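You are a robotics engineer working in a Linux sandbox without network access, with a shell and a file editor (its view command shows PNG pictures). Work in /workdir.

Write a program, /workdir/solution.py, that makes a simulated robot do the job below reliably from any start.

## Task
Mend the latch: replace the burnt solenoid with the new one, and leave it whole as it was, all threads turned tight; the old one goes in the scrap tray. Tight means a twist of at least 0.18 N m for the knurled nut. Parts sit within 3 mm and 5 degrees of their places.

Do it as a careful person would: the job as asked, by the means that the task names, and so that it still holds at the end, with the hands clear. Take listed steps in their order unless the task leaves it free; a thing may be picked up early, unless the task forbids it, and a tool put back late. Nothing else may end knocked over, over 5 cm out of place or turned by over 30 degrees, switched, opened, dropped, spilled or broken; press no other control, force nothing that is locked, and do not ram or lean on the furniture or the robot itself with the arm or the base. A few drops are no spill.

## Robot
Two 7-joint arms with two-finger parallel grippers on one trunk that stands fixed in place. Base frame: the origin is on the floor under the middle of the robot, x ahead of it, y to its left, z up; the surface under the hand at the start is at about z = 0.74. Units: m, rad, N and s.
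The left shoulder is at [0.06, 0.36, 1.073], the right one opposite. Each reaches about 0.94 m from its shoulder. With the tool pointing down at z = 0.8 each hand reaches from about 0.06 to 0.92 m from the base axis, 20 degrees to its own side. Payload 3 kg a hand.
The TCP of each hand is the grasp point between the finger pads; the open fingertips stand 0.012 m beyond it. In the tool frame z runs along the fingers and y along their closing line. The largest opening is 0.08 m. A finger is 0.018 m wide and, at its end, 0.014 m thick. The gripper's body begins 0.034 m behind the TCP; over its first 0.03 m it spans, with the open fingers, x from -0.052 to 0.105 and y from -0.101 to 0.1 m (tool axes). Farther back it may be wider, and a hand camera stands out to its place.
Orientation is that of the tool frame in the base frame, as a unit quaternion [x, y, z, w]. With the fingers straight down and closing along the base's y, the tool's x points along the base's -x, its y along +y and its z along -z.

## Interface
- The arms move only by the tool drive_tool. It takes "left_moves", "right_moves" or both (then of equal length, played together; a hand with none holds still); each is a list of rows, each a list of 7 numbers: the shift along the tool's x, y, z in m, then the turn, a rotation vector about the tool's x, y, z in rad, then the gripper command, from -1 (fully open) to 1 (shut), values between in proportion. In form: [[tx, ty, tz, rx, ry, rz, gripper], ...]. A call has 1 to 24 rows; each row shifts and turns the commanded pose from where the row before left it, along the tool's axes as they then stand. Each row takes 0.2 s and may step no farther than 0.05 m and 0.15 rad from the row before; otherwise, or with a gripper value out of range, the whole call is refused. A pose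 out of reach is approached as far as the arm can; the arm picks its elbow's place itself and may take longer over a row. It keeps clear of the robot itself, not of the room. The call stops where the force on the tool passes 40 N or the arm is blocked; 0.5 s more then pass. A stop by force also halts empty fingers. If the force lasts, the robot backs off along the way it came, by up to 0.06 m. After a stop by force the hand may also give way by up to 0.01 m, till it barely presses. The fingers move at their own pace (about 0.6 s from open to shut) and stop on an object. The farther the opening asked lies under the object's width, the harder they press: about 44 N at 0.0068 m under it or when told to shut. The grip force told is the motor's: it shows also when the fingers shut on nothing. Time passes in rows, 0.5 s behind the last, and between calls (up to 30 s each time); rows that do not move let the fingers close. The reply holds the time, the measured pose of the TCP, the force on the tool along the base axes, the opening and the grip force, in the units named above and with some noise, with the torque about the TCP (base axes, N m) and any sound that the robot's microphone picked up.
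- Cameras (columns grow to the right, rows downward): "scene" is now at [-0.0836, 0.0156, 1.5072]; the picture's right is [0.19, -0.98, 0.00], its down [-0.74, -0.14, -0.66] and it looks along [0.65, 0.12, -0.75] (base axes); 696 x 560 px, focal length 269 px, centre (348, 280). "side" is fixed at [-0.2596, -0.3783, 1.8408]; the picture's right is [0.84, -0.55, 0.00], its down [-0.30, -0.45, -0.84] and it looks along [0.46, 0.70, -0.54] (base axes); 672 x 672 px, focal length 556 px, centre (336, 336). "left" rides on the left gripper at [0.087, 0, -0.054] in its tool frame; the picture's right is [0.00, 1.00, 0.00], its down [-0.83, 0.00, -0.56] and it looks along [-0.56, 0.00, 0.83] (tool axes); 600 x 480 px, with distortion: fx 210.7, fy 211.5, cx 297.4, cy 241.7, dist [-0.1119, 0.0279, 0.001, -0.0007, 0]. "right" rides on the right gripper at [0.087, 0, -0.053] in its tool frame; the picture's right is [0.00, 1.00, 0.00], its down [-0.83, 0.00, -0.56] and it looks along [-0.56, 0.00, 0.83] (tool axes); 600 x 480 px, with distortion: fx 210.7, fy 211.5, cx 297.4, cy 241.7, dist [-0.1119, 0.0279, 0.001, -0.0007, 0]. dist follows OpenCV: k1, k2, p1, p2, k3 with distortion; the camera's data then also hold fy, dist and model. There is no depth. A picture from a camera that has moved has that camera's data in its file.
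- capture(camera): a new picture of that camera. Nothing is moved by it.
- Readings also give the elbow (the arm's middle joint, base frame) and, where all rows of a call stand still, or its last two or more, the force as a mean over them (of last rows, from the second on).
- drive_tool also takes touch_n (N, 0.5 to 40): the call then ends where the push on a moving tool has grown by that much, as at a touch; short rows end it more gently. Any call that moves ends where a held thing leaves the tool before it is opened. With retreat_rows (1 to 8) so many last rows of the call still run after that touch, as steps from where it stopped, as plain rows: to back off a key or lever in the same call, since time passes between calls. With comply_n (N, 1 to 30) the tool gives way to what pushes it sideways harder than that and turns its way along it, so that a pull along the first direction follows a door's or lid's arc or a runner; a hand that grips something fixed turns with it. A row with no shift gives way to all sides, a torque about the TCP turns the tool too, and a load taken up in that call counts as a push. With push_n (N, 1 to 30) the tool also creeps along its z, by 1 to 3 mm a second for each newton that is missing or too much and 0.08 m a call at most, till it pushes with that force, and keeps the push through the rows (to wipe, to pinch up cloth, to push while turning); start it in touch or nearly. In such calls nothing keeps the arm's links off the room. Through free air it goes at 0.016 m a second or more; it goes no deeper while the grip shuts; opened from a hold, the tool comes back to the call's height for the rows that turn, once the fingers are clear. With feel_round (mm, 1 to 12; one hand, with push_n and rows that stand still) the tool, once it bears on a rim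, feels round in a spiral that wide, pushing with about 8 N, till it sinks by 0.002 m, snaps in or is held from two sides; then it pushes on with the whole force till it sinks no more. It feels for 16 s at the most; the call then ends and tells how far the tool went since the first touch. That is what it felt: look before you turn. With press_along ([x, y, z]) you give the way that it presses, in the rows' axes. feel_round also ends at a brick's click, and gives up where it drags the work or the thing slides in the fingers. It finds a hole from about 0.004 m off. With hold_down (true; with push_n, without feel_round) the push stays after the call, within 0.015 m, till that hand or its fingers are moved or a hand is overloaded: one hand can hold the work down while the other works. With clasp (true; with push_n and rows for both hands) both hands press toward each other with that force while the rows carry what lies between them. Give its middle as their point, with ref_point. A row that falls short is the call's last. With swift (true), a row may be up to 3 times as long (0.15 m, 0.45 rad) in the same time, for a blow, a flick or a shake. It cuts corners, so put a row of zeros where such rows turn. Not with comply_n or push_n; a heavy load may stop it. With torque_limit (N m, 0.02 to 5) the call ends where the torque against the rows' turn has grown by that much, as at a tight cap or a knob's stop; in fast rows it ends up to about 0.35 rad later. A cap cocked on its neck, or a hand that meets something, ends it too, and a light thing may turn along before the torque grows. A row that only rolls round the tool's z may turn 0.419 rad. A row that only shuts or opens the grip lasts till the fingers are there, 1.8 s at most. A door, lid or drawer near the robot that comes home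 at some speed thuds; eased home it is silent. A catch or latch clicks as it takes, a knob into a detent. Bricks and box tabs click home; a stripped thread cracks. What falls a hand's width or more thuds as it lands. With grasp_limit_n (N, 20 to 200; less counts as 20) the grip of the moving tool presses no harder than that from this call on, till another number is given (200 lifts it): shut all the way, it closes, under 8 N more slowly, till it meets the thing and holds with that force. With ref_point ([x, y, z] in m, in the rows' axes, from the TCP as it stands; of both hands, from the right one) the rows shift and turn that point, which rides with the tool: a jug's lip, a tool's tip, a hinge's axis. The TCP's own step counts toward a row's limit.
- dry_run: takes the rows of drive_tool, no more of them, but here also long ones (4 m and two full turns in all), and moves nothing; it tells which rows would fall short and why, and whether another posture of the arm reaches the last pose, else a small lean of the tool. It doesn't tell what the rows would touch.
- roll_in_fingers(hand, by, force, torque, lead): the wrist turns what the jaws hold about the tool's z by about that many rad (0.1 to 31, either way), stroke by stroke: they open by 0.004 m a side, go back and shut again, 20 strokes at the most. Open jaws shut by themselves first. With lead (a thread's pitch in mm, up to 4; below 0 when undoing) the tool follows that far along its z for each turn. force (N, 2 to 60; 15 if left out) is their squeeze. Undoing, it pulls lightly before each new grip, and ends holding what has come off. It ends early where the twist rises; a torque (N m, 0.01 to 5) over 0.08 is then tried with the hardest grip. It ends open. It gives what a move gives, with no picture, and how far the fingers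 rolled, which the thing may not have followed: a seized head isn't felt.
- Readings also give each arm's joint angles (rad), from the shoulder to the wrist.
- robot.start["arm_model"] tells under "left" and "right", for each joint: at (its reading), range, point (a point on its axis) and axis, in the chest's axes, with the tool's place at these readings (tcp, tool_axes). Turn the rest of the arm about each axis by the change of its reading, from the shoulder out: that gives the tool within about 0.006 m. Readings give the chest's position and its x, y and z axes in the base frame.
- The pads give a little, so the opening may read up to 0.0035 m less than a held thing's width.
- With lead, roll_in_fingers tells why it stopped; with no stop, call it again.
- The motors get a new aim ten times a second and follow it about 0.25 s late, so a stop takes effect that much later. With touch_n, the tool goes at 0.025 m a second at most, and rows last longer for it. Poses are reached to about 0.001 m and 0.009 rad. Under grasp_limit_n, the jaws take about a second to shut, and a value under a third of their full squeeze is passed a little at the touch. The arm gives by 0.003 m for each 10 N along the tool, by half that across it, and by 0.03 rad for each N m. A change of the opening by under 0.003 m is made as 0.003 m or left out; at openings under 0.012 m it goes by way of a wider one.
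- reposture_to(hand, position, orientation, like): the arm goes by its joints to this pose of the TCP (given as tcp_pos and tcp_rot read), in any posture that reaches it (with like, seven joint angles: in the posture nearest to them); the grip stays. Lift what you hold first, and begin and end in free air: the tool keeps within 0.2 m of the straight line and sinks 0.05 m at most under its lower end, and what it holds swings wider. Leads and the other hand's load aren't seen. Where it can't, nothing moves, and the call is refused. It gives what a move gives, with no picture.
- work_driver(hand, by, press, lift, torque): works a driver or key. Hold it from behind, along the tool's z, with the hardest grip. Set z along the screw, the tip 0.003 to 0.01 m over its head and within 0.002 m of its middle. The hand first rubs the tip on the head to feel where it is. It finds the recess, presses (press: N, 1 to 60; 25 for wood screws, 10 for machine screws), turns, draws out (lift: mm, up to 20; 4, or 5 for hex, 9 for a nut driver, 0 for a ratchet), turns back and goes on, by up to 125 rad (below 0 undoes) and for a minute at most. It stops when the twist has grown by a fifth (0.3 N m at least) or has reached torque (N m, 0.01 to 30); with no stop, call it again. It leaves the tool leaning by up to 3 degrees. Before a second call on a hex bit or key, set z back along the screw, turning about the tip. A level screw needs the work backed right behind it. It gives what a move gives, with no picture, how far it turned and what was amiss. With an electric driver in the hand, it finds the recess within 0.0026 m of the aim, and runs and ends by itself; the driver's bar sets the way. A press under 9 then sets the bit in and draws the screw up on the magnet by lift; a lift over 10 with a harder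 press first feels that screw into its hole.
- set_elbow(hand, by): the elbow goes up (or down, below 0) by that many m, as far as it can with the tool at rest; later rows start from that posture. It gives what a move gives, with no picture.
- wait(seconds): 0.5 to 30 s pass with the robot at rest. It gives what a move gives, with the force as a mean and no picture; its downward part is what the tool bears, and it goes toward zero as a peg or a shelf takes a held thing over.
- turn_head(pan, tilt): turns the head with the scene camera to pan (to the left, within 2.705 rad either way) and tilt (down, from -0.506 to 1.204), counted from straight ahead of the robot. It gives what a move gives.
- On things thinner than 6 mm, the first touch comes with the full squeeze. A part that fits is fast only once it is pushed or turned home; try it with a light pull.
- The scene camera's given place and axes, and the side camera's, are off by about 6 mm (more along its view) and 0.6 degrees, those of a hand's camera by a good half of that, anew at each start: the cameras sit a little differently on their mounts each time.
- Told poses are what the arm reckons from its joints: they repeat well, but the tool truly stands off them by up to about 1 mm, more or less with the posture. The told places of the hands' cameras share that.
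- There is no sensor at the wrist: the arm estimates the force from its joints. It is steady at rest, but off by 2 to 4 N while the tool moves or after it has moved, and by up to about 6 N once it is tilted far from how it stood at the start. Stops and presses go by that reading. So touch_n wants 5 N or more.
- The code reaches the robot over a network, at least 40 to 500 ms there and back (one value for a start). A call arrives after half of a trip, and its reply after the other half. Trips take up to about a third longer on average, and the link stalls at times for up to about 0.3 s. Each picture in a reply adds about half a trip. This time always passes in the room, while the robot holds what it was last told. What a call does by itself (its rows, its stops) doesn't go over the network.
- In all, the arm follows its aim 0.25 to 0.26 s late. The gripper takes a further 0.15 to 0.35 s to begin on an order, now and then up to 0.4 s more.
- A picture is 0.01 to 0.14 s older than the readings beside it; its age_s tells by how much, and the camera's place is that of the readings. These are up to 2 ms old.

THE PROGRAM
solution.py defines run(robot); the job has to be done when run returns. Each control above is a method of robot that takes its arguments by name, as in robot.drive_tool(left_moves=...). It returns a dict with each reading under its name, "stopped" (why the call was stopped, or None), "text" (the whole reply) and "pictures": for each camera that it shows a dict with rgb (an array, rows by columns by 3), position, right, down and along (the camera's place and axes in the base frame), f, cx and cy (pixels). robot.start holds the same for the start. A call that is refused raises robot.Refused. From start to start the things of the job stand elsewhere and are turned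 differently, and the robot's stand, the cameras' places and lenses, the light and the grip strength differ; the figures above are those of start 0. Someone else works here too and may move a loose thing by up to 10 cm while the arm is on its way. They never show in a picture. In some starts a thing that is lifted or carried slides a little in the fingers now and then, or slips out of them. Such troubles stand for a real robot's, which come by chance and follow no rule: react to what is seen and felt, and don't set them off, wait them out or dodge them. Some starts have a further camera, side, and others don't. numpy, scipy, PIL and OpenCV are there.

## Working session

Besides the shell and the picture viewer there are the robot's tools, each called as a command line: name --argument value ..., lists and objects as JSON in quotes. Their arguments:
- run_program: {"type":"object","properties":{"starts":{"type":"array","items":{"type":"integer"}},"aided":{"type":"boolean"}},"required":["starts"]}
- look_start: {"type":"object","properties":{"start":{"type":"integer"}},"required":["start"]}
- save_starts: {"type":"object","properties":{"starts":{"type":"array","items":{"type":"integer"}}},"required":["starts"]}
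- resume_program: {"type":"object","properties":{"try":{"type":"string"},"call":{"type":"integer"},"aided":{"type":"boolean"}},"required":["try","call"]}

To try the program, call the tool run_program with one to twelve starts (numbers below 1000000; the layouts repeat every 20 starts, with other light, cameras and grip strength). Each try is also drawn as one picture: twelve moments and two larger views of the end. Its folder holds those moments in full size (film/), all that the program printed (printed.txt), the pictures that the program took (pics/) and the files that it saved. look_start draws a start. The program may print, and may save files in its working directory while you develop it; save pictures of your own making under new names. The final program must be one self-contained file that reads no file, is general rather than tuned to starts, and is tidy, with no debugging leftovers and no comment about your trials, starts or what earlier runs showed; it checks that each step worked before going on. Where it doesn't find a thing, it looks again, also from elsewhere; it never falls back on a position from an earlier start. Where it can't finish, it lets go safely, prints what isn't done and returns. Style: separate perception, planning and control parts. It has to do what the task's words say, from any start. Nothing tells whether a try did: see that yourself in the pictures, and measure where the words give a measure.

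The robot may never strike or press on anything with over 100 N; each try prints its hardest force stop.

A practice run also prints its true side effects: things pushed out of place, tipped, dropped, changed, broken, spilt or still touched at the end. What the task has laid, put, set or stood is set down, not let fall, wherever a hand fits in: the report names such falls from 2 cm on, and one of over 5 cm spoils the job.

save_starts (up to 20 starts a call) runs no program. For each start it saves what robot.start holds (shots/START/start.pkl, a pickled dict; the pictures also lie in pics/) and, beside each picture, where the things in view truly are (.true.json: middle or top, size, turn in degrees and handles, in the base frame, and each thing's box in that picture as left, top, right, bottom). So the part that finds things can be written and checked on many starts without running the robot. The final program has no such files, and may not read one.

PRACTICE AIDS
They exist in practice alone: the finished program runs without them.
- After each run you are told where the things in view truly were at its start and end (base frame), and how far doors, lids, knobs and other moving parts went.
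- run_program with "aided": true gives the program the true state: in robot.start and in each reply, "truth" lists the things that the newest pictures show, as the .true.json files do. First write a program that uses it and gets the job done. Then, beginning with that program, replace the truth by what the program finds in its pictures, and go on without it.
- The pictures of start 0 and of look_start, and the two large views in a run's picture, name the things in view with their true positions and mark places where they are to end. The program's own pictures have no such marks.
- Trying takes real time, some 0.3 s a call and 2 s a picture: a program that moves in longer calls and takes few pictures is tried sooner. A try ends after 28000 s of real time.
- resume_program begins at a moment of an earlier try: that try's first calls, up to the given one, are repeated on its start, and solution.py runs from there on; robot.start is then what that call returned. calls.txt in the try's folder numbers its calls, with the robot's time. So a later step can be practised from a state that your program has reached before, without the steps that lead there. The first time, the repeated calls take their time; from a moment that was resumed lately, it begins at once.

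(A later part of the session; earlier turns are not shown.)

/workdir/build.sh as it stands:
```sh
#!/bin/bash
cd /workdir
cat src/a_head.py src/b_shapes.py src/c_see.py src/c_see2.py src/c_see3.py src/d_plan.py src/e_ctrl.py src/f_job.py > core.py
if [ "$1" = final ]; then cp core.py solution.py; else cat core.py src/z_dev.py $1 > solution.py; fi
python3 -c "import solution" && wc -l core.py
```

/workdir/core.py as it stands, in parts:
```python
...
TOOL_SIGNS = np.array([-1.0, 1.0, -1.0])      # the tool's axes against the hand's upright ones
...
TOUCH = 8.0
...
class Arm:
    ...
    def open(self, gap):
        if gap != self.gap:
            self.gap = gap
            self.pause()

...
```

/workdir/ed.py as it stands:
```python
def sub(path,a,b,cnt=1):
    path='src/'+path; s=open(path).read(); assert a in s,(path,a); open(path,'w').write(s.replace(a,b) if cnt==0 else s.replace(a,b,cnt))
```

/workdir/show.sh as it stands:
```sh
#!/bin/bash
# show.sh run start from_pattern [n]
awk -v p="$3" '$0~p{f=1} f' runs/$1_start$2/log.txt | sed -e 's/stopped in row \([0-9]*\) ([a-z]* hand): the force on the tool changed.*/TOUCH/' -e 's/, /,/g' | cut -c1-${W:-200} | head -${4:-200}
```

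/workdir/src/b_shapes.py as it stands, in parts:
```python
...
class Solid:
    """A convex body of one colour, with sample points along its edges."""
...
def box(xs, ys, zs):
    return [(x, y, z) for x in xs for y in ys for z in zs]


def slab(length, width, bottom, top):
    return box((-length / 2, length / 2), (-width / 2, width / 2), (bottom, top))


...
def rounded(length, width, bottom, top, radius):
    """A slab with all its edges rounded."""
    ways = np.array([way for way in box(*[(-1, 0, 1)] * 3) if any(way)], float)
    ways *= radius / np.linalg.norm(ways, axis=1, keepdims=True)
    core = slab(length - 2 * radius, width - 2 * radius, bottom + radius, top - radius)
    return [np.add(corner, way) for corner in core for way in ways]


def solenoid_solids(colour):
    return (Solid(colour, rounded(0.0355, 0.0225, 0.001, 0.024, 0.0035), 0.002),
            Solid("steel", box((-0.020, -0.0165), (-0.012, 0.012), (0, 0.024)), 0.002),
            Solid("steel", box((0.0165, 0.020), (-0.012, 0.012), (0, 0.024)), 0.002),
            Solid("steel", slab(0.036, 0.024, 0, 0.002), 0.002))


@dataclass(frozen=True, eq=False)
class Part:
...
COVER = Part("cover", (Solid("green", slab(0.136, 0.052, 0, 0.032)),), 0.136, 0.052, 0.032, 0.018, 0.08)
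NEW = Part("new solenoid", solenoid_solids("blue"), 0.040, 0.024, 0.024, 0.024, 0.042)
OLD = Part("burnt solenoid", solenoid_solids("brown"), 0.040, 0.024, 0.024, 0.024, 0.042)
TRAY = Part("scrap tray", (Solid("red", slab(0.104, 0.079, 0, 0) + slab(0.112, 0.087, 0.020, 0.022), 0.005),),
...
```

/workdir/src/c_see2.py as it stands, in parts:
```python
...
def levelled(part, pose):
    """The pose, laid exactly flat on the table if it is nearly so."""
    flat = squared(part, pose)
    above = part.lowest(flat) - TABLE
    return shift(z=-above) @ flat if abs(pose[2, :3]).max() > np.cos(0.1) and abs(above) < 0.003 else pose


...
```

```bash
cd /workdir && W=210 ./show.sh 021 0 '>> refit_nut' 150 | grep -v TRUTH | sed -n '18,150p'
```

```text
#213 t352.5 drive r 1  [0.6668,0.1124,0.8191] [0.2,-0.1,-141.7] F [0.0,3.3,1.3] Tz 0.15 o 0.0416 0.1  
#214 t353.9 drive r 4  [0.6666,0.1132,0.7832] [0.2,-0.2,-151.9] F [-0.9,1.0,0.8] Tz 0.17 o 0.0416 0.1  
#215 capture right
     fit black [667.0,112.3,740.0][0.0,0.0,-122.2] -> [667.2,112.5,740.0][0.0,0.0,-122.2] sup 0.88
     colour_share nut 0.95
     fit black [669.7,114.0,740.0][0.0,0.0,0.0] -> [667.1,112.4,740.0][0.0,0.0,0.0] sup 0.90
     fit black [642.6,55.7,740.0][0.0,0.0,0.0] -> [642.6,55.7,740.0][0.0,0.0,0.0] sup 0.00
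     fit black [556.2,245.3,740.0][0.0,0.0,0.0] -> [563.5,246.2,740.0][0.0,0.0,0.0] sup 0.35
#216 t355.1 drive r 2  [0.6678,0.1123,0.7834] [-0.2,-0.1,-152.5] F [-1.5,1.1,-0.8] Tz 0.01 o 0.0416 0.0  
#217 t356.1 drive r 2  [0.6664,0.1126,0.7824] [0.1,0.1,-152.0] F [-2.1,1.0,1.1] Tz 0.03 o 0.0416 0.0  
#218 t358.8 drive r 10 {'touch_n': 8.0} [0.6669,0.1125,0.7539] [0.1,0.1,-152.0] F [-0.7,0.2,-1.0] Tz -0.02 o 0.0416 0.1  
#219 t360.5 drive r 1 {'grasp_limit_n': 50} [0.6668,0.1124,0.7537] [0.1,0.1,-152.0] F [-0.9,0.2,-0.8] Tz 0.0 o 0.0247 44.2  
#220 capture right
     fit black [666.4,113.9,754.3][0.2,0.0,-152.0] -> [668.4,115.1,754.3][0.2,0.0,-152.0] sup 0.25
     in_fingers {'resting': True} None
#221 t361.6 drive r 2  [0.6667,0.1125,0.7639] [0.1,0.1,-152.0] F [-1.3,1.4,1.1] Tz -0.09 o 0.0247 44.0  
#222 capture right
     fit black [666.4,113.7,764.3][0.2,0.0,-152.0] -> [666.4,113.7,765.1][0.2,0.0,-152.0] sup 0.75
     fit black [666.4,113.7,756.3][0.2,0.0,-152.0] -> [666.4,113.7,765.1][0.2,0.0,-152.0] sup 0.75
     fit black [666.4,113.7,748.3][0.2,0.0,-152.0] -> [666.4,113.7,749.1][0.2,0.0,-152.0] sup 0.16
     in_fingers {'resting': False} [0.0,0.0,-13.6][0.0,0.0,30.0]
>> catch_thread
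>> insert
#223 t364.6 drive r 11  [0.5461,0.0507,0.8147] [-0.1,0.0,-139.7] F [-0.2,1.6,-0.1] Tz 0.0 o 0.0247 43.6  
#224 capture right
     fit black [545.7,52.0,815.2][-0.0,-0.1,-139.6] -> [545.7,52.0,816.0][-0.0,-0.1,-139.6] sup 0.65
     fit black [545.7,52.0,807.2][-0.0,-0.1,-139.6] -> [545.7,52.0,816.0][-0.0,-0.1,-139.6] sup 0.65
     fit black [545.7,52.0,799.2][-0.0,-0.1,-139.6] -> [545.7,52.0,800.2][-0.0,-0.1,-139.6] sup 0.16
     in_fingers {'resting': False} [0.0,-0.0,-13.7][0.0,0.0,30.0]
#225 t365.7 drive r 2  [0.5462,0.0509,0.8147] [-0.1,0.0,-139.7] F [-0.2,1.6,-0.3] Tz 0.01 o 0.0247 44.1  
#226 t366.7 drive r 2  [0.5478,0.0516,0.8159] [-0.1,0.0,-139.7] F [0.5,0.7,-1.1] Tz -0.02 o 0.0247 43.9  
#227 t367.7 drive r 2  [0.5469,0.0513,0.8158] [-0.1,0.0,-139.7] F [0.6,0.4,-0.9] Tz -0.02 o 0.0247 44.0  
#228 t369.5 drive r 6 {'touch_n': 8.0} [0.5477,0.051,0.8047] [0.4,0.1,-140.1] F [-0.3,0.8,-0.5] Tz 0.05 o 0.0247 44.1  TOUCH
#229 t370.3 drive r 1  [0.5477,0.051,0.8047] [0.4,0.2,-140.1] F [0.4,-1.4,3.3] Tz 0.06 o 0.0247 44.4  
#230 t375.7 drive r 24 {'torque_limit': 0.28} [0.5477,0.051,0.8039] [-0.2,-0.2,-49.8] F [-0.4,-0.3,5.5] Tz -0.04 o 0.0247 44.3  
     twist 4.71 False j3 -0.726
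#231 t376.6 drive r 2  [0.5477,0.051,0.804] [-0.2,-0.2,-49.8] F [3.1,1.8,-5.9] Tz -0.02 o 0.0247 43.7  
#232 t377.5 drive r 1  [0.5477,0.051,0.804] [-0.2,-0.4,-49.8] F [1.2,-1.7,-0.5] Tz -0.03 o 0.0247 44.1  
>> run_down
#233 t378.7 drive r 1  [0.5473,0.052,0.8041] [-0.2,-0.4,-49.8] F [0.7,2.5,-0.4] Tz 0.14 o 0.0418 0.1  
#234 t381.8 drive r 13  [0.5464,0.0517,0.8035] [0.7,0.1,-139.5] F [-1.2,1.3,-1.0] Tz -0.06 o 0.0418 0.1  
#235 t383.9 drive r 1 {'grasp_limit_n': 30} [0.547,0.0508,0.8035] [0.3,0.2,-140.1] F [-0.8,-1.8,2.0] Tz 0.14 o 0.0248 25.5  
#236 t386.9 drive r 12 {'torque_limit': 0.2} [0.5478,0.0506,0.8031] [-0.2,-0.5,-50.2] F [3.4,-1.4,-1.1] Tz 0.06 o 0.0248 26.2  
     twist 4.71 False j3 -0.726
#237 t388.3 drive r 1  [0.5468,0.0514,0.8032] [-0.1,-0.2,-50.1] F [-1.0,2.4,0.0] Tz 0.14 o 0.0419 0.1  
#238 t391.4 drive r 13  [0.5465,0.0519,0.8035] [0.7,0.1,-139.7] F [-0.8,3.3,0.7] Tz 0.11 o 0.0419 0.0  
#239 t393.6 drive r 1 {'grasp_limit_n': 30} [0.5473,0.0508,0.8039] [0.5,0.1,-140.0] F [0.6,-1.7,-0.1] Tz 0.05 o 0.0248 25.5  
#240 t396.6 drive r 12 {'torque_limit': 0.2} [0.5477,0.0506,0.8034] [-0.2,-0.2,-50.2] F [2.7,1.1,0.0] Tz 0.07 o 0.0248 25.9  
     twist 4.71 False j3 -0.728
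#241 t397.5 drive r 1  [0.5465,0.0521,0.8033] [0.2,-0.4,-49.9] F [0.4,0.2,1.2] Tz 0.02 o 0.0419 0.1  
#242 t400.7 drive r 13  [0.5461,0.0517,0.8035] [0.5,0.2,-139.6] F [0.6,1.8,0.2] Tz -0.1 o 0.0419 0.1  
#243 t403.0 drive r 1 {'grasp_limit_n': 30} [0.5473,0.0509,0.8036] [0.5,0.1,-139.9] F [-0.4,-0.6,0.0] Tz 0.16 o 0.0248 25.2  
#244 t405.9 drive r 12 {'torque_limit': 0.2} [0.5478,0.0508,0.8031] [0.1,-0.3,-50.6] F [4.0,2.4,1.4] Tz -0.17 o 0.0248 25.4  
     twist 4.71 False j3 -0.733
#245 t407.5 drive r 1  [0.5478,0.0508,0.8031] [0.1,-0.5,-50.6] F [0.6,1.6,0.8] Tz -0.06 o 0.0418 0.1  
#246 t410.7 drive r 13  [0.5466,0.0517,0.8034] [0.4,-0.3,-139.1] F [1.3,1.0,-2.4] Tz 0.08 o 0.0418 0.0  
#247 t412.8 drive r 1 {'grasp_limit_n': 30} [0.547,0.0509,0.8032] [0.5,0.1,-140.1] F [0.5,-0.4,1.3] Tz 0.21 o 0.0247 25.5  
#248 t415.9 drive r 12 {'torque_limit': 0.2} [0.5471,0.0514,0.8029] [-0.1,-0.3,-50.3] F [1.7,-0.2,-1.0] Tz 0.23 o 0.0243 24.2  
     twist 4.71 False j3 -0.737
#249 t417.0 drive r 1  [0.5473,0.0513,0.8038] [-0.0,-0.3,-50.0] F [0.5,0.0,0.6] Tz -0.05 o 0.0423 0.0  
#250 t420.3 drive r 13  [0.5471,0.0513,0.8037] [0.5,0.2,-139.9] F [1.3,1.0,-1.7] Tz 0.12 o 0.0423 0.1  
#251 t422.6 drive r 1 {'grasp_limit_n': 30} [0.5475,0.051,0.8037] [0.5,0.1,-140.2] F [0.3,-2.2,-0.7] Tz 0.05 o 0.0243 26.1  
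#252 t426.4 drive r 12 {'torque_limit': 0.2} [0.5474,0.0507,0.8032] [-0.1,-0.3,-50.1] F [5.0,1.5,1.3] Tz 0.08 o 0.0243 26.0  
     twist 4.71 False j3 -0.731
#253 t427.6 drive r 1  [0.5471,0.0516,0.8033] [-0.1,-0.3,-50.2] F [0.2,2.8,0.1] Tz 0.15 o 0.0423 0.0  
#254 t430.7 drive r 13  [0.5467,0.0511,0.8038] [0.3,-0.2,-139.4] F [1.3,0.2,0.4] Tz -0.03 o 0.0423 0.1  
#255 t432.8 drive r 1 {'grasp_limit_n': 30} [0.5471,0.0506,0.8037] [0.4,0.1,-140.1] F [-0.2,-2.2,0.0] Tz 0.03 o 0.0243 26.3  
#256 t436.6 drive r 12 {'torque_limit': 0.2} [0.5481,0.0504,0.8033] [-0.1,-0.3,-50.6] F [4.1,-0.7,-1.4] Tz 0.11 o 0.0243 26.6  
     twist 4.71 False j3 -0.742
#257 t438.1 drive r 1  [0.5481,0.0504,0.8033] [-0.1,-0.3,-50.6] F [-0.2,0.3,-1.2] Tz 0.13 o 0.0423 0.1  
#258 t441.3 drive r 13  [0.5466,0.0522,0.804] [0.4,-0.2,-139.3] F [-2.4,1.1,0.2] Tz 0.06 o 0.0423 0.0  
#259 t443.1 drive r 1 {'grasp_limit_n': 30} [0.5476,0.051,0.8039] [0.3,-0.2,-140.1] F [1.5,-1.9,-1.0] Tz 0.13 o 0.0241 29.4  
#260 t446.1 drive r 12 {'torque_limit': 0.2} [0.5475,0.0508,0.8034] [-0.2,-0.4,-50.1] F [-0.6,-2.0,0.8] Tz 0.08 o 0.0241 29.5  
     twist 4.71 False j3 -0.742
#261 t447.2 drive r 1  [0.5471,0.0515,0.8036] [-0.2,-0.4,-50.1] F [0.7,1.9,0.1] Tz 0.12 o 0.0421 0.1  
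#262 t450.4 drive r 13  [0.5471,0.0514,0.8041] [0.5,0.3,-139.4] F [-1.1,2.3,-0.4] Tz 0.08 o 0.0421 0.2  
#263 t452.7 drive r 1 {'grasp_limit_n': 30} [0.5475,0.051,0.804] [0.5,0.3,-140.2] F [3.9,0.9,-0.6] Tz -0.09 o 0.0241 26.5  
#264 t453.7 drive r 12 {'torque_limit': 0.2} [0.5466,0.0508,0.8036] [0.4,0.3,-164.4] F [-1.7,-1.6,0.2] Tz 0.31 o 0.0243 26.2  stopped in row 3 (right hand): the torque grew by the amount asked; the commanded po
     twist 0.43 True j3 0.035
>> comes_tight
#265 t454.9 drive r 1  [0.5475,0.0511,0.8037] [0.3,0.2,-164.9] F [-1.7,0.1,-1.5] Tz 0.01 o 0.0423 0.0  
#266 t456.4 drive r 5  [0.5476,0.0501,0.804] [-0.3,0.2,113.0] F [0.2,-0.1,0.6] Tz -0.1 o 0.0423 0.1  
#267 t458.3 drive r 1 {'grasp_limit_n': 50} [0.5476,0.0507,0.8042] [-0.1,0.5,113.5] F [2.2,1.7,0.3] Tz 0.21 o 0.0245 44.2  
#268 t462.2 drive r 20 {'torque_limit': 0.28} [0.5475,0.0512,0.8041] [-0.2,0.2,86.1] F [2.2,2.5,-0.7] Tz -0.17 o 0.0239 43.5  stopped in row 11 (right hand): the torque grew by the amount asked; the commanded p
     twist 0.48 True j3 -0.311
#269 t463.4 drive r 1  [0.5476,0.0511,0.8042] [-0.2,0.2,86.7] F [0.4,1.5,-1.2] Tz 0.04 o 0.0419 0.1  
#270 t464.5 drive r 3  [0.5475,0.051,0.8039] [-0.1,0.5,114.5] F [1.4,2.0,-0.7] Tz 0.07 o 0.0419 0.1  
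#271 t466.2 drive r 1 {'grasp_limit_n': 50} [0.5475,0.0511,0.8039] [-0.1,0.5,114.6] F [1.3,3.0,0.3] Tz 0.14 o 0.0241 44.0  
#272 t467.1 drive r 20 {'torque_limit': 0.28} [0.5475,0.0509,0.8039] [-0.1,0.5,113.7] F [2.6,2.8,-1.4] Tz -0.08 o 0.0241 44.0  stopped in row 2 (right hand): the torque grew by the amount asked; the commanded p
     twist 0.00 True j3 -0.204
#273 t468.2 drive r 1  [0.5475,0.0509,0.8039] [-0.1,0.5,113.8] F [1.6,2.5,-1.3] Tz 0.04 o 0.0419 0.1  
#274 t469.2 drive r 2  [0.5476,0.0509,0.804] [-0.1,0.5,113.8] F [1.6,2.5,-1.3] Tz 0.03 o 0.0419 0.0  
#275 t471.1 drive r 1 {'grasp_limit_n': 50} [0.5475,0.051,0.8039] [-0.1,0.5,114.2] F [-0.9,2.6,0.6] Tz 0.03 o 0.0239 43.2  
#276 t472.0 drive r 20 {'torque_limit': 0.28} [0.5476,0.0507,0.8039] [0.1,0.5,112.6] F [-4.7,0.7,1.0] Tz 0.02 o 0.0239 44.4  stopped in row 3 (right hand): the torque grew by the amount asked; the commanded pos
     twist 0.02 True j3 -0.204
#277 t473.2 drive r 1  [0.5476,0.0508,0.8039] [0.0,0.6,112.6] F [-2.3,2.2,-1.4] Tz 0.18 o 0.0419 0.1  
#278 t474.2 drive r 2  [0.5474,0.0506,0.8283] [0.0,0.6,112.6] F [-0.4,4.1,0.2] Tz 0.14 o 0.0419 0.0  
#279 t475.3 drive r 1  [0.5474,0.0506,0.8281] [0.0,0.6,112.6] F [-0.8,4.0,0.4] Tz 0.14 o 0.0121 0.1  
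#280 t476.1 drive r 1  [0.5474,0.0506,0.8281] [0.0,0.6,112.6] F [-0.7,3.9,0.4] Tz 0.14 o 0.0121 0.0  
#281 t478.2 drive r 7 {'touch_n': 8.0} [0.5476,0.0516,0.8125] [0.1,0.5,112.6] F [-1.2,0.0,0.4] Tz -0.05 o 0.0121 0.1  TOUCH
#282 t479.0 drive r 1  [0.5474,0.0512,0.8195] [0.1,0.5,112.6] F [1.1,1.8,-1.8] Tz 0.07 o 0.0121 0.1  
     feel_height -0.0001
>> withdraw
#283 t482.8 drive r 16  [0.3603,-0.399,1.0836] [-0.5,-0.5,0.3] F [-1.1,3.8,-1.6] Tz 0.18 o 0.0121 0.1  
```

```bash
cd /workdir && python3 - <<'EOF'
from ed import sub
s=open('src/b_shapes.py').read()
a=s.index('def solenoid_solids'); b=s.index('@dataclass(frozen')
s=s[:a]+'''def solenoid_solids(colour, coil):
    """A coil in a steel frame that covers its ends and its underside."""
    ends = [box((0.017 * end, 0.020 * end), (-0.012, 0.012), (0, 0.024)) for end in (-1, 1)]
    return (Solid(colour, coil, 0.002), *(Solid("steel", plate, 0.002) for plate in (*ends, slab(0.036, 0.024, 0, 0.002))))


'''+s[b:]
s=s.replace('solenoid_solids("blue"), 0.040','solenoid_solids("blue", rounded(0.035, 0.0225, 0.0015, 0.0235, 0.004)),\n           0.040').replace('solenoid_solids("brown"), 0.040','solenoid_solids("brown", rounded(0.036, 0.0225, 0.001, 0.0245, 0.003)),\n           0.040')
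open('src/b_shapes.py','w').write(s)
sub('c_see2.py','np.cos(0.1) and abs(above)','np.cos(0.17) and abs(above)')
EOF
cat > src/x_torque.py <<'EOF'

def run(robot):
    def row(rz=0,g=1,n=1,**k): return robot.drive_tool(right_moves=[[0,0,0,0,0,rz,g]]*n,**k)
    def yaw(r): return Rotation.from_matrix(Rotation.from_quat(r['right_tcp_rot']).as_matrix()*TOOL_SIGNS).as_euler('xyz')[2]
    def meas(tag):
        rs=[robot.wait(seconds=0.5) for _ in range(12)]; T=[r['right_ft_torque'][2] for r in rs]
        print(tag,'Tz %.3f sd %.3f yaw %.4f'%(np.mean(T),np.std(T),np.mean([yaw(r) for r in rs])),rs[-1]['right_finger_force'])
    meas('after stop')
    row(g=-0.05); meas('open'); row(grasp_limit_n=50); meas('shut')
    for k in range(6): row(0.01); meas('tighten')
    row(g=-0.05); meas('open'); row(grasp_limit_n=50); meas('shut')
    for k in range(5): row(-0.01); meas('loosen')
    for k in range(6): row(-0.05); meas('loosen5')
EOF
./build.sh src/x_torque.py; sed -n '274,279p' runs/021_start0/calls.txt | cut -c1-120
```

```text
1774 core.py
274 469.2 s drive_tool
275 471.1 s drive_tool
276 472.0 s drive_tool
277 473.2 s drive_tool
278 474.2 s drive_tool
279 475.3 s drive_tool
```

resume_program --try "021_start0" --call 276

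```text
start 0: the program ran to its end; ended at 774 s after 285 calls; force stops 0; side effects: latch nut is still touched; picture: runs/022_start0/film.png
truly, at the start (base frame, m): solenoid middle [0.657, 0.021, 0.752], turned -125.0 degrees; latch cover middle [0.548, 0.051, 0.769], turned -90.0 degrees; knurled nut middle [0.548, 0.051, 0.793], turned -90.0 degrees; scrap tray top [0.577, 0.231, 0.744], turned -4.0 degrees; leaflet middle [0.946, -0.013, 0.873], turned -91.0 degrees; scrap tray middle [0.577, 0.231, 0.752], turned -4.0 degrees; orange t-shirt middle [0.547, -0.456, 0.763], its own corners (two of the hem, then the upper outer ends) [[0.458, -0.476, 0.742], [0.528, -0.535, 0.755], [0.602, -0.544, 0.751], [0.512, -0.355, 0.741]], the middle of its top edge [0.654, -0.489, 0.754], 24% lying open
truly, at the end (base frame, m): solenoid middle [0.548, 0.019, 0.765], turned -90.0 degrees; latch cover middle [0.548, 0.051, 0.769], turned -90.0 degrees; knurled nut middle [0.548, 0.051, 0.793], turned 173.0 degrees; burnt solenoid middle [0.572, 0.236, 0.756], turned -59.0 degrees; scrap tray top [0.577, 0.231, 0.744], turned -4.0 degrees; scrap tray middle [0.577, 0.231, 0.752], turned -4.0 degrees; leaflet middle [0.946, -0.013, 0.873], turned -91.0 degrees
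after stop Tz 0.158 sd 0.066 yaw 1.9692 44.1
open Tz 0.007 sd 0.004 yaw 1.9695 0.0
shut Tz -0.029 sd 0.036 yaw 1.9695 44.0
tighten Tz -0.008 sd 0.035 yaw 1.9623 43.8
tighten Tz 0.138 sd 0.052 yaw 1.9509 44.2
tighten Tz 0.155 sd 0.093 yaw 1.9452 44.3
tighten Tz 0.107 sd 0.108 yaw 1.9320 44.3
tighten Tz 0.178 sd 0.056 yaw 1.9237 43.5
tighten Tz 0.256 sd 0.081 yaw 1.9135 44.0
open Tz 0.062 sd 0.006 yaw 1.9134 0.1
shut Tz 0.104 sd 0.105 yaw 1.9158 43.7
loosen Tz 0.094 sd 0.060 yaw 1.9190 44.0
loosen Tz 0.017 sd 0.112 yaw 1.9305 44.2
loosen Tz 0.089 sd 0.055 yaw 1.9402 44.2
loosen Tz 0.120 sd 0.039 yaw 1.9504 44.0
loosen Tz 0.187 sd 0.100 yaw 1.9578 43.9
loosen5 Tz 0.018 sd 0.046 yaw 2.0069 44.3
loosen5 Tz -0.068 sd 0.091 yaw 2.0549 43.9
loosen5 Tz 0.058 sd 0.044 yaw 2.1060 44.0
loosen5 Tz 0.049 sd 0.100 yaw 2.1562 43.8
loosen5 Tz -0.091 sd 0.061 yaw 2.2060 44.0
loosen5 Tz -0.076 sd 0.070 yaw 2.2572 44.1
```

```bash
cd /workdir && cat > src/x_torque.py <<'EOF'

def run(robot):
    def row(rz=0,g=1,n=1,**k): return robot.drive_tool(right_moves=[[0,0,0,0,0,rz,g]]*n,**k)
    def yaw(r): return Rotation.from_matrix(Rotation.from_quat(r['right_tcp_rot']).as_matrix()*TOOL_SIGNS).as_euler('xyz')[2]
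    def nut():
        r=robot.capture(camera='right'); return [x['yaw'] for x in r['truth'] if x['name']=='knurled nut']
    def meas(tag,r0=None):
        rs=[robot.wait(seconds=0.5) for _ in range(6)]; T=[r['right_ft_torque'][2] for r in rs]
        print(tag,r0 and r0['right_ft_torque'][2],'Tz %.2f sd %.2f yaw %.0f'%(np.mean(T),np.std(T),np.degrees(yaw(rs[-1]))),nut(),[v for k,v in (r0 or {}).items() if 'sound' in k or 'hear' in k] or '')
    row(g=-0.05); row(g=-0.05,rz=0.3,n=3); meas('open'); row(grasp_limit_n=50); meas('shut')
    for k in range(4): meas('L',row(-0.1))
    for k in range(22): meas('T',row(0.1))
    for k in range(12): meas('L',row(-0.1))
EOF
./build.sh src/x_torque.py
```

```text
1774 core.py
```

resume_program --try "021_start0" --call 263 --aided true

```text
start 0: the program ran to its end; ended at 747 s after 321 calls; force stops 0; side effects: latch nut is still touched; picture: runs/023_start0/film.png
truly, at the start (base frame, m): solenoid middle [0.657, 0.021, 0.752], turned -125.0 degrees; latch cover middle [0.548, 0.051, 0.769], turned -90.0 degrees; knurled nut middle [0.548, 0.051, 0.793], turned -90.0 degrees; scrap tray top [0.577, 0.231, 0.744], turned -4.0 degrees; leaflet middle [0.946, -0.013, 0.873], turned -91.0 degrees; scrap tray middle [0.577, 0.231, 0.752], turned -4.0 degrees; orange t-shirt middle [0.547, -0.456, 0.763], its own corners (two of the hem, then the upper outer ends) [[0.458, -0.476, 0.742], [0.528, -0.535, 0.755], [0.602, -0.544, 0.751], [0.512, -0.355, 0.741]], the middle of its top edge [0.654, -0.489, 0.754], 24% lying open
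truly, at the end (base frame, m): solenoid middle [0.548, 0.019, 0.765], turned -90.0 degrees; latch cover middle [0.548, 0.051, 0.769], turned -90.0 degrees; knurled nut middle [0.548, 0.051, 0.793], turned -153.0 degrees; burnt solenoid middle [0.572, 0.236, 0.756], turned -59.0 degrees; scrap tray top [0.577, 0.231, 0.744], turned -4.0 degrees; scrap tray middle [0.577, 0.231, 0.752], turned -4.0 degrees; leaflet middle [0.946, -0.013, 0.873], turned -91.0 degrees
open None Tz -0.03 sd 0.01 yaw 169 [-156.0] 
shut None Tz 0.02 sd 0.01 yaw 169 [-156.0] 
L -0.07 Tz -0.06 sd 0.01 yaw 174 [-150.0] 
L 0.1 Tz 0.10 sd 0.02 yaw -180 [-144.0] 
L -0.03 Tz -0.04 sd 0.01 yaw -174 [-138.0] 
L -0.17 Tz -0.17 sd 0.00 yaw -169 [-133.0] 
T 0.01 Tz 0.02 sd 0.01 yaw -174 [-138.0] 
T 0.21 Tz 0.19 sd 0.01 yaw -180 [-144.0] 
T -0.19 Tz -0.23 sd 0.01 yaw 174 [-149.0] 
T -0.05 Tz -0.04 sd 0.01 yaw 169 [-155.0] 
T 0.14 Tz 0.15 sd 0.01 yaw 163 [-160.0] 
T 0.09 Tz 0.05 sd 0.01 yaw 157 [-166.0] 
T -0.03 Tz -0.03 sd 0.01 yaw 151 [-171.0] 
T -0.02 Tz -0.08 sd 0.01 yaw 146 [-176.0] 
T 0.13 Tz -0.02 sd 0.05 yaw 140 [-178.0] 
T 0.15 Tz -0.07 sd 0.05 yaw 134 [177.0] 
T 0.17 Tz 0.12 sd 0.04 yaw 129 [173.0] 
T 0.37 Tz 0.22 sd 0.06 yaw 123 [168.0] 
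T 0.29 Tz 0.05 sd 0.08 yaw 117 [163.0] 
T 0.52 Tz 0.18 sd 0.14 yaw 111 [158.0] 
T 0.32 Tz 0.16 sd 0.08 yaw 106 [154.0] 
T 0.59 Tz 0.38 sd 0.09 yaw 100 [150.0] 
T 0.45 Tz 0.03 sd 0.06 yaw 94 [149.0] 
T 0.34 Tz 0.06 sd 0.08 yaw 88 [149.0] 
T 0.1 Tz 0.01 sd 0.10 yaw 82 [150.0] 
T 0.31 Tz 0.15 sd 0.08 yaw 77 [150.0] 
T 0.47 Tz 0.18 sd 0.05 yaw 71 [149.0] 
T 0.29 Tz 0.07 sd 0.12 yaw 66 [149.0] 
L 0.09 Tz 0.32 sd 0.09 yaw 71 [149.0] 
L -0.2 Tz -0.06 sd 0.05 yaw 77 [150.0] 
L -0.45 Tz -0.13 sd 0.09 yaw 82 [155.0] 
L -0.21 Tz 0.07 sd 0.04 yaw 88 [161.0] 
L -0.04 Tz 0.09 sd 0.05 yaw 94 [167.0] 
L 0.09 Tz 0.09 sd 0.06 yaw 100 [173.0] 
L 0.0 Tz 0.07 sd 0.08 yaw 105 [178.0] 
L 0.02 Tz 0.09 sd 0.02 yaw 111 [-176.0] 
L 0.09 Tz 0.12 sd 0.01 yaw 117 [-170.0] 
L 0.26 Tz 0.29 sd 0.00 yaw 123 [-164.0] 
L -0.11 Tz -0.06 sd 0.00 yaw 128 [-158.0] 
L 0.11 Tz 0.10 sd 0.01 yaw 134 [-153.0]
```

```bash
cd /workdir && sed -i 's/^NUT_TORQUE = 0.28 .*/NUT_TORQUE = 0.3          # leaves room for the error of the reading/' src/f_job.py && ./build.sh
```

```text
1774 core.py
```

run_program --starts '[1,3,5,7,11,14]' --aided true

```text
start 1: the program ran to its end; ended at 466 s after 265 calls; force stops 1, the hardest at 40 N; side effects: none; picture: runs/024_start1/film.png
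truly, at the start (base frame, m): solenoid middle [0.485, -0.136, 0.752], turned 149.0 degrees; latch cover middle [0.398, -0.099, 0.769], turned -90.0 degrees; knurled nut middle [0.398, -0.099, 0.793], turned -90.0 degrees; scrap tray top [0.302, -0.103, 0.744], turned -80.0 degrees; scrap tray middle [0.302, -0.103, 0.752], turned -80.0 degrees; orange t-shirt middle [0.397, -0.606, 0.763], its own corners (two of the hem, then the upper outer ends) [[0.308, -0.626, 0.742], [0.378, -0.685, 0.755], [0.452, -0.694, 0.751], [0.362, -0.505, 0.741]], the middle of its top edge [0.504, -0.639, 0.754], 24% lying open
truly, at the end (base frame, m): solenoid middle [0.398, -0.131, 0.765], turned -90.0 degrees; latch cover middle [0.398, -0.098, 0.769], turned -90.0 degrees; knurled nut middle [0.398, -0.099, 0.793], turned 126.0 degrees; burnt solenoid middle [0.291, -0.101, 0.756], turned -25.0 degrees; scrap tray top [0.299, -0.103, 0.744], turned -80.0 degrees; orange t-shirt middle [0.397, -0.606, 0.763], its own corners (two of the hem, then the upper outer ends) [[0.308, -0.626, 0.742], [0.378, -0.685, 0.755], [0.452, -0.694, 0.751], [0.362, -0.505, 0.741]], the middle of its top edge [0.504, -0.639, 0.754], 24% lying open
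The latch is mended, and the burnt solenoid lies in the scrap tray.

start 3: the program ran to its end; ended at 612 s after 359 calls; force stops 2, the hardest at 40 N; side effects: none; picture: runs/024_start3/film.png
truly, at the start (base frame, m): solenoid middle [0.387, -0.186, 0.752], turned 102.0 degrees; latch cover middle [0.398, 0.051, 0.769], turned -90.0 degrees; knurled nut middle [0.398, 0.051, 0.793], turned -90.0 degrees; scrap tray top [0.522, 0.1, 0.744], turned 23.0 degrees; scrap tray middle [0.522, 0.1, 0.752], turned 23.0 degrees; leaflet middle [0.804, 0.018, 0.873], turned -95.0 degrees; orange t-shirt middle [0.397, -0.456, 0.763], its own corners (two of the hem, then the upper outer ends) [[0.308, -0.476, 0.742], [0.378, -0.535, 0.755], [0.452, -0.544, 0.751], [0.362, -0.355, 0.741]], the middle of its top edge [0.504, -0.489, 0.754], 24% lying open
truly, at the end (base frame, m): solenoid middle [0.398, 0.019, 0.765], turned -90.0 degrees; latch cover middle [0.398, 0.051, 0.769], turned -90.0 degrees; knurled nut middle [0.398, 0.051, 0.793], turned 152.0 degrees; burnt solenoid middle [0.522, 0.106, 0.756], turned -102.0 degrees; scrap tray top [0.523, 0.1, 0.744], turned 23.0 degrees; orange t-shirt middle [0.397, -0.456, 0.763], its own corners (two of the hem, then the upper outer ends) [[0.308, -0.476, 0.742], [0.378, -0.535, 0.755], [0.452, -0.544, 0.751], [0.362, -0.355, 0.741]], the middle of its top edge [0.504, -0.489, 0.754], 24% lying open
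the right hand did not arrive (stopped in row 4 (right hand): the force on the tool passed its limit at 40 N (the readings are from after the stop); the commanded pose is now the measured one); trying again
the nut does not go into its place; trying again
The latch is mended, and the burnt solenoid lies in the scrap tray.

start 5: the program ran to its end; ended at 593 s after 291 calls; force stops 0; side effects: none; picture: runs/024_start5/film.png
truly, at the start (base frame, m): solenoid middle [0.408, -0.209, 0.752], turned 124.0 degrees; latch cover middle [0.398, -0.049, 0.769], turned -90.0 degrees; knurled nut middle [0.398, -0.049, 0.793], turned -90.0 degrees; scrap tray top [0.429, 0.112, 0.744], turned 18.0 degrees; leaflet middle [0.77, -0.099, 0.873], turned -74.0 degrees; scrap tray middle [0.429, 0.112, 0.752], turned 18.0 degrees; orange t-shirt middle [0.397, -0.556, 0.763], its own corners (two of the hem, then the upper outer ends) [[0.308, -0.576, 0.742], [0.378, -0.635, 0.755], [0.452, -0.644, 0.751], [0.362, -0.455, 0.741]], the middle of its top edge [0.504, -0.589, 0.754], 24% lying open
truly, at the end (base frame, m): solenoid middle [0.398, -0.081, 0.765], turned -90.0 degrees; latch cover middle [0.398, -0.048, 0.769], turned -90.0 degrees; knurled nut middle [0.398, -0.049, 0.793], turned 162.0 degrees; burnt solenoid middle [0.423, 0.117, 0.756], turned -37.0 degrees; scrap tray top [0.429, 0.112, 0.744], turned 18.0 degrees; orange t-shirt middle [0.397, -0.556, 0.763], its own corners (two of the hem, then the upper outer ends) [[0.308, -0.576, 0.742], [0.378, -0.635, 0.755], [0.452, -0.644, 0.751], [0.362, -0.455, 0.741]], the middle of its top edge [0.504, -0.589, 0.754], 24% lying open; scrap tray middle [0.429, 0.112, 0.752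], turned 18.0 degrees
The latch is mended, and the burnt solenoid lies in the scrap tray.

start 7: the program ran to its end; ended at 611 s after 306 calls; force stops 1, the hardest at 55 N; side effects: none; picture: runs/024_start7/film.png
truly, at the start (base frame, m): solenoid middle [0.598, -0.005, 0.752], turned -117.0 degrees; latch cover middle [0.498, 0.101, 0.769], turned -90.0 degrees; knurled nut middle [0.498, 0.101, 0.793], turned -90.0 degrees; scrap tray top [0.532, 0.273, 0.744], turned 1.0 degrees; scrap tray middle [0.532, 0.273, 0.752], turned 1.0 degrees; leaflet middle [0.839, 0.02, 0.873], turned -79.0 degrees; orange t-shirt middle [0.497, -0.406, 0.763], its own corners (two of the hem, then the upper outer ends) [[0.408, -0.426, 0.742], [0.478, -0.485, 0.755], [0.552, -0.494, 0.751], [0.462, -0.305, 0.741]], the middle of its top edge [0.604, -0.439, 0.754], 24% lying open
truly, at the end (base frame, m): solenoid middle [0.498, 0.069, 0.765], turned -90.0 degrees; latch cover middle [0.497, 0.101, 0.769], turned -90.0 degrees; knurled nut middle [0.498, 0.101, 0.793], turned 172.0 degrees; burnt solenoid middle [0.528, 0.282, 0.756], turned -54.0 degrees; scrap tray top [0.532, 0.273, 0.744], turned 1.0 degrees; orange t-shirt middle [0.497, -0.406, 0.763], its own corners (two of the hem, then the upper outer ends) [[0.408, -0.426, 0.742], [0.478, -0.485, 0.755], [0.552, -0.494, 0.751], [0.462, -0.305, 0.741]], the middle of its top edge [0.604, -0.439, 0.754], 24% lying open; scrap tray middle [0.532, 0.273, 0.752], turned 1.0 degrees
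the right hand did not arrive (stopped in row 6 (right hand): the held thing left the tool; the commanded pose is now the measured one); trying again
the right hand did not arrive (it fell short); trying again
The latch is mended, and the burnt solenoid lies in the scrap tray.

start 11: the program ran to its end; ended at 547 s after 314 calls; force stops 0; side effects: none; picture: runs/024_start11/film.png
truly, at the start (base frame, m): solenoid middle [0.33, -0.002, 0.752], turned 58.0 degrees; latch cover middle [0.398, 0.001, 0.769], turned -90.0 degrees; knurled nut middle [0.398, 0.001, 0.793], turned -90.0 degrees; scrap tray top [0.343, 0.176, 0.744], turned -32.0 degrees; leaflet middle [0.667, -0.017, 0.873], turned -74.0 degrees; scrap tray middle [0.343, 0.176, 0.752], turned -32.0 degrees
truly, at the end (base frame, m): solenoid middle [0.398, -0.032, 0.765], turned -90.0 degrees; latch cover middle [0.398, 0.001, 0.769], turned -90.0 degrees; knurled nut middle [0.398, 0.001, 0.793], turned 130.0 degrees; burnt solenoid middle [0.342, 0.182, 0.756], turned -87.0 degrees; scrap tray top [0.343, 0.176, 0.744], turned -32.0 degrees; orange t-shirt middle [0.397, -0.506, 0.763], its own corners (two of the hem, then the upper outer ends) [[0.308, -0.526, 0.742], [0.378, -0.585, 0.755], [0.452, -0.594, 0.751], [0.362, -0.405, 0.741]], the middle of its top edge [0.504, -0.539, 0.754], 24% lying open; scrap tray middle [0.343, 0.176, 0.752], turned -32.0 degrees
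the right hand did not arrive (stopped in row 17 (right hand): the held thing left the tool; the commanded pose is now the measured one); trying again
The latch is mended, and the burnt solenoid lies in the scrap tray.

start 14: the program ran to its end; ended at 739 s after 384 calls; force stops 1, the hardest at 40 N; side effects: none; picture: runs/024_start14/film.png
truly, at the start (base frame, m): solenoid middle [0.624, 0.02, 0.752], turned 111.0 degrees; latch cover middle [0.548, -0.049, 0.769], turned -90.0 degrees; knurled nut middle [0.548, -0.049, 0.793], turned -90.0 degrees; scrap tray top [0.568, 0.135, 0.744], turned -20.0 degrees; scrap tray middle [0.568, 0.135, 0.752], turned -20.0 degrees; leaflet middle [0.829, -0.134, 0.873], turned -83.0 degrees; orange t-shirt middle [0.547, -0.556, 0.763], its own corners (two of the hem, then the upper outer ends) [[0.458, -0.576, 0.742], [0.528, -0.635, 0.755], [0.602, -0.644, 0.751], [0.512, -0.455, 0.741]], the middle of its top edge [0.654, -0.589, 0.754], 24% lying open
truly, at the end (base frame, m): solenoid middle [0.548, -0.081, 0.765], turned -90.0 degrees; latch cover middle [0.548, -0.049, 0.769], turned -90.0 degrees; knurled nut middle [0.548, -0.049, 0.793], turned 114.0 degrees; burnt solenoid middle [0.566, 0.14, 0.756], turned -75.0 degrees; scrap tray top [0.568, 0.135, 0.744], turned -20.0 degrees; orange t-shirt middle [0.547, -0.556, 0.763], its own corners (two of the hem, then the upper outer ends) [[0.458, -0.576, 0.742], [0.528, -0.635, 0.755], [0.602, -0.644, 0.751], [0.512, -0.455, 0.741]], the middle of its top edge [0.654, -0.589, 0.754], 24% lying open
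the right hand did not arrive (stopped in row 13 (right hand): the force on the tool passed its limit at 40 N (the readings are from after the stop); the commanded pose is now the measured one); trying again
the left hand did not arrive (stopped in row 10 (left hand): the held thing left the tool; the commanded pose is now the measured one); trying again
the left hand did not arrive (stopped in row 5 (left hand): the held thing left the tool; the commanded pose is now the measured one); trying again
The latch is mended, and the burnt solenoid lies in the scrap tray.
```

```bash
cd /workdir; cat > ctx.sh <<'EOF'
#!/bin/bash
# ctx.sh run start pattern before after
grep -B${4:-6} -A${5:-3} -e "$3" runs/$1_start$2/log.txt | sed -e 's/stopped in row \([0-9]*\) ([a-z]* hand): the force on the tool changed.*/TOUCH/' -e 's/stopped in row \([0-9]*\) ([a-z]* hand): the force on the tool passed its limit at \([0-9]*\) N.*/FORCE\2 row \1/' -e 's/stopped in row \([0-9]*\) ([a-z]* hand): the held thing left.*/SLIP row \1/' -e 's/stopped in row \([0-9]*\) ([a-z]* hand): the torque grew.*/TORQUE/' -e 's/, /,/g' | cut -c1-${W:-190}
EOF
chmod +x ctx.sh; ./ctx.sh 024 1 '^#.*passed its limit' 14 8; echo; ./ctx.sh 024 3 '^#.*passed its limit' 14 8
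```

```text
#252 t447.6 drive r 3  [0.3984,-0.0985,0.8024] [-0.2,0.1,111.8] F [-1.8,-0.5,-1.6] Tz -0.03 o 0.0422 0.1  
#253 t449.6 drive r 1 {'grasp_limit_n': 50} [0.3981,-0.0988,0.8024] [-0.1,0.2,111.8] F [-3.3,-1.5,0.0] Tz 0.07 o 0.0241 41.0  
#254 t450.5 drive r 20 {'torque_limit': 0.3} [0.3982,-0.099,0.8024] [-0.1,0.2,110.3] F [-1.1,-0.5,-1.5] Tz -0.07 o 0.0241 40.8  TORQUE
      TRUTH {'knurled': ([0.398,-0.099,0.793],126.0,0)}
     twist 0.02 True j3 0.267
#255 t451.7 drive r 1  [0.3982,-0.099,0.8024] [-0.1,0.2,110.4] F [-1.7,-0.2,-1.6] Tz 0.11 o 0.0422 0.0  
#256 t452.8 drive r 2  [0.3982,-0.0989,0.8025] [-0.1,0.2,111.8] F [-1.3,0.2,-2.2] Tz 0.0 o 0.0422 0.1  
#257 t454.2 drive r 1 {'grasp_limit_n': 50} [0.3982,-0.0989,0.8025] [-0.1,0.2,111.8] F [-3.6,-1.6,-0.3] Tz 0.04 o 0.0241 40.6  
#258 t455.1 drive r 20 {'torque_limit': 0.3} [0.3982,-0.0991,0.8023] [-0.1,0.2,110.4] F [-1.0,-1.9,-0.9] Tz -0.25 o 0.0241 40.7  TORQUE
     twist 0.02 True j3 0.271
#259 t456.3 drive r 1  [0.3983,-0.099,0.8023] [0.0,0.2,110.9] F [-0.4,-0.8,-2.1] Tz 0.05 o 0.0422 0.1  
#260 t457.3 drive r 2  [0.398,-0.0994,0.8255] [0.0,0.2,110.9] F [-0.4,-1.1,-1.9] Tz -0.22 o 0.0422 0.1  
#261 t458.6 drive r 1  [0.3975,-0.0991,0.8262] [-0.1,0.2,110.9] F [0.0,-0.8,-1.9] Tz -0.21 o 0.0121 0.1  
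#262 t459.4 drive r 1  [0.3975,-0.0991,0.8262] [-0.1,0.2,110.9] F [-0.1,-0.8,-1.9] Tz -0.21 o 0.0121 0.0  
#263 t461.1 drive r 7 {'touch_n': 8.0} [0.3984,-0.0984,0.8136] [-0.1,0.2,110.9] F [-1.9,-0.9,-1.1] Tz -0.02 o 0.0121 0.0  FORCE40 row 6
#264 t461.9 drive r 1  [0.3982,-0.0987,0.82] [-0.1,0.2,110.9] F [-2.0,-0.5,-1.3] Tz -0.12 o 0.0121 0.0  
     feel_height 0.0002
>> withdraw
#265 t465.6 drive r 15  [0.3627,-0.3991,1.0801] [-0.0,-0.3,0.3] F [-0.3,-1.0,-0.4] Tz 0.09 o 0.0121 0.1  

#152 t267.6 drive r 1 {'grasp_limit_n': 50} [0.3855,-0.1775,0.7644] [-0.2,0.0,-69.1] F [0.8,0.0,1.5] Tz 0.12 o 0.0232 38.0  
      TRUTH {'solenoi': ([0.387,-0.182,0.752],111.0,0)}
#153 capture right
     fit blue [385.9,-177.0,764.3][-0.2,-0.0,-69.1] -> [386.3,-178.0,764.3][-0.2,-0.0,-69.1] sup 0.61
     in_fingers {'resting': True} [1.0,-0.0,-24.0][0.0,0.0,-0.0]
#154 t268.8 drive r 2  [0.3857,-0.1772,0.7737] [-0.2,0.0,-69.1] F [-0.5,1.6,-2.7] Tz -0.11 o 0.0232 38.3  
      TRUTH {'solenoi': ([0.388,-0.182,0.761],111.0,0)}
#155 capture right
      TRUTH {'solenoi': ([0.387,-0.182,0.761],111.0,0)}
     fit blue [386.0,-176.8,773.8][-0.2,0.0,-69.1] -> [386.0,-176.8,774.2][-0.2,-1.8,-69.1] sup 1.00
     fit blue [385.9,-176.8,765.8][-0.2,0.0,-69.1] -> [386.0,-176.8,774.2][-0.2,-1.8,-69.1] sup 1.00
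     fit blue [385.9,-176.8,757.8][-0.2,0.0,-69.1] -> [385.9,-176.8,766.2][-0.2,-2.2,-69.1] sup 0.09
     in_fingers {'resting': False} [1.8,-0.0,-23.6][0.0,-1.8,-0.0]
>> insert
#156 t270.1 drive r 22  [0.3875,-0.1625,0.7765] [-0.1,0.2,-55.0] F [0.0,-1.0,-0.5] Tz -0.11 o 0.0 29.7  FORCE40 row 4
      TRUTH {'solenoi': ([0.395,-0.177,0.752],124.0,0)}
!! insert the right hand did not arrive (FORCE40 row 4
!! install the right hand did not arrive (FORCE40 row 4
>> let_go
#157 t270.9 drive r 1  [0.3874,-0.1625,0.7767] [-0.0,0.3,-55.0] F [-0.1,-0.9,-0.6] Tz -0.11 o 0.0 29.4  
#158 t271.9 drive r 1  [0.3874,-0.1625,0.7768] [-0.0,0.3,-55.0] F [0.0,-0.9,-0.5] Tz -0.12 o 0.0121 0.0  
#159 t274.1 drive r 7  [0.3867,-0.1619,0.8504] [-0.0,0.3,-55.0] F [1.7,-0.2,-0.7] Tz -0.1 o 0.0121 0.0  
>> install new solenoid
--
#346 t592.4 drive r 9  [0.398,0.0514,0.8021] [0.3,0.2,125.1] F [0.7,-0.2,0.3] Tz 0.01 o 0.0422 0.1  
#347 t594.1 drive r 1 {'grasp_limit_n': 50} [0.3983,0.0507,0.8023] [0.1,-0.2,124.6] F [0.6,-1.1,-0.6] Tz -0.04 o 0.0245 37.7  
#348 t596.6 drive r 20 {'torque_limit': 0.3} [0.3982,0.0508,0.8023] [-0.0,-0.3,107.1] F [1.5,1.1,0.8] Tz -0.19 o 0.0242 37.4  TORQUE
      TRUTH {'knurled': ([0.398,0.051,0.793],152.0,0)}
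     twist 0.30 True j3 0.351
#349 t597.8 drive r 1  [0.3982,0.0508,0.8023] [-0.0,-0.3,107.7] F [1.6,1.0,0.0] Tz 0.01 o 0.0422 0.1  
#350 t598.8 drive r 2  [0.3984,0.0509,0.8027] [0.0,-0.3,124.7] F [0.1,0.7,-0.1] Tz -0.14 o 0.0422 0.0  
#351 t600.4 drive r 1 {'grasp_limit_n': 50} [0.3981,0.0509,0.8026] [0.0,-0.3,124.6] F [2.0,1.8,-0.4] Tz -0.16 o 0.0245 38.3  
#352 t601.3 drive r 20 {'torque_limit': 0.3} [0.398,0.0511,0.8026] [0.0,-0.3,123.2] F [2.6,2.9,-0.6] Tz -0.31 o 0.0248 38.1  TORQUE
     twist 0.02 True j3 0.407
#353 t602.5 drive r 1  [0.3981,0.0511,0.8026] [0.0,-0.3,123.7] F [1.0,0.8,-0.5] Tz -0.07 o 0.0418 0.1  
#354 t603.5 drive r 2  [0.398,0.05,0.8272] [0.0,-0.3,123.7] F [1.0,0.7,-1.0] Tz -0.19 o 0.0418 0.0  
#355 t604.6 drive r 1  [0.398,0.0501,0.8271] [0.0,-0.3,123.7] F [1.1,0.6,-1.2] Tz -0.18 o 0.0118 0.0  
#356 t605.4 drive r 1  [0.398,0.0501,0.8271] [0.0,-0.3,123.7] F [1.0,0.6,-1.2] Tz -0.18 o 0.0118 0.0  
#357 t607.1 drive r 7 {'touch_n': 8.0} [0.3979,0.0509,0.8133] [0.0,-0.3,123.7] F [0.7,1.1,0.8] Tz 0.04 o 0.0118 0.2  FORCE40 row 6
#358 t607.9 drive r 1  [0.3979,0.0507,0.8203] [0.0,-0.3,123.7] F [1.1,1.6,-0.6] Tz -0.15 o 0.0118 0.0  
     feel_height 0.0
>> withdraw
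#359 t612.0 drive r 17  [0.3636,-0.4008,1.0776] [0.2,0.2,0.3] F [0.9,1.1,1.0] Tz -0.07 o 0.0118 0.1  
```

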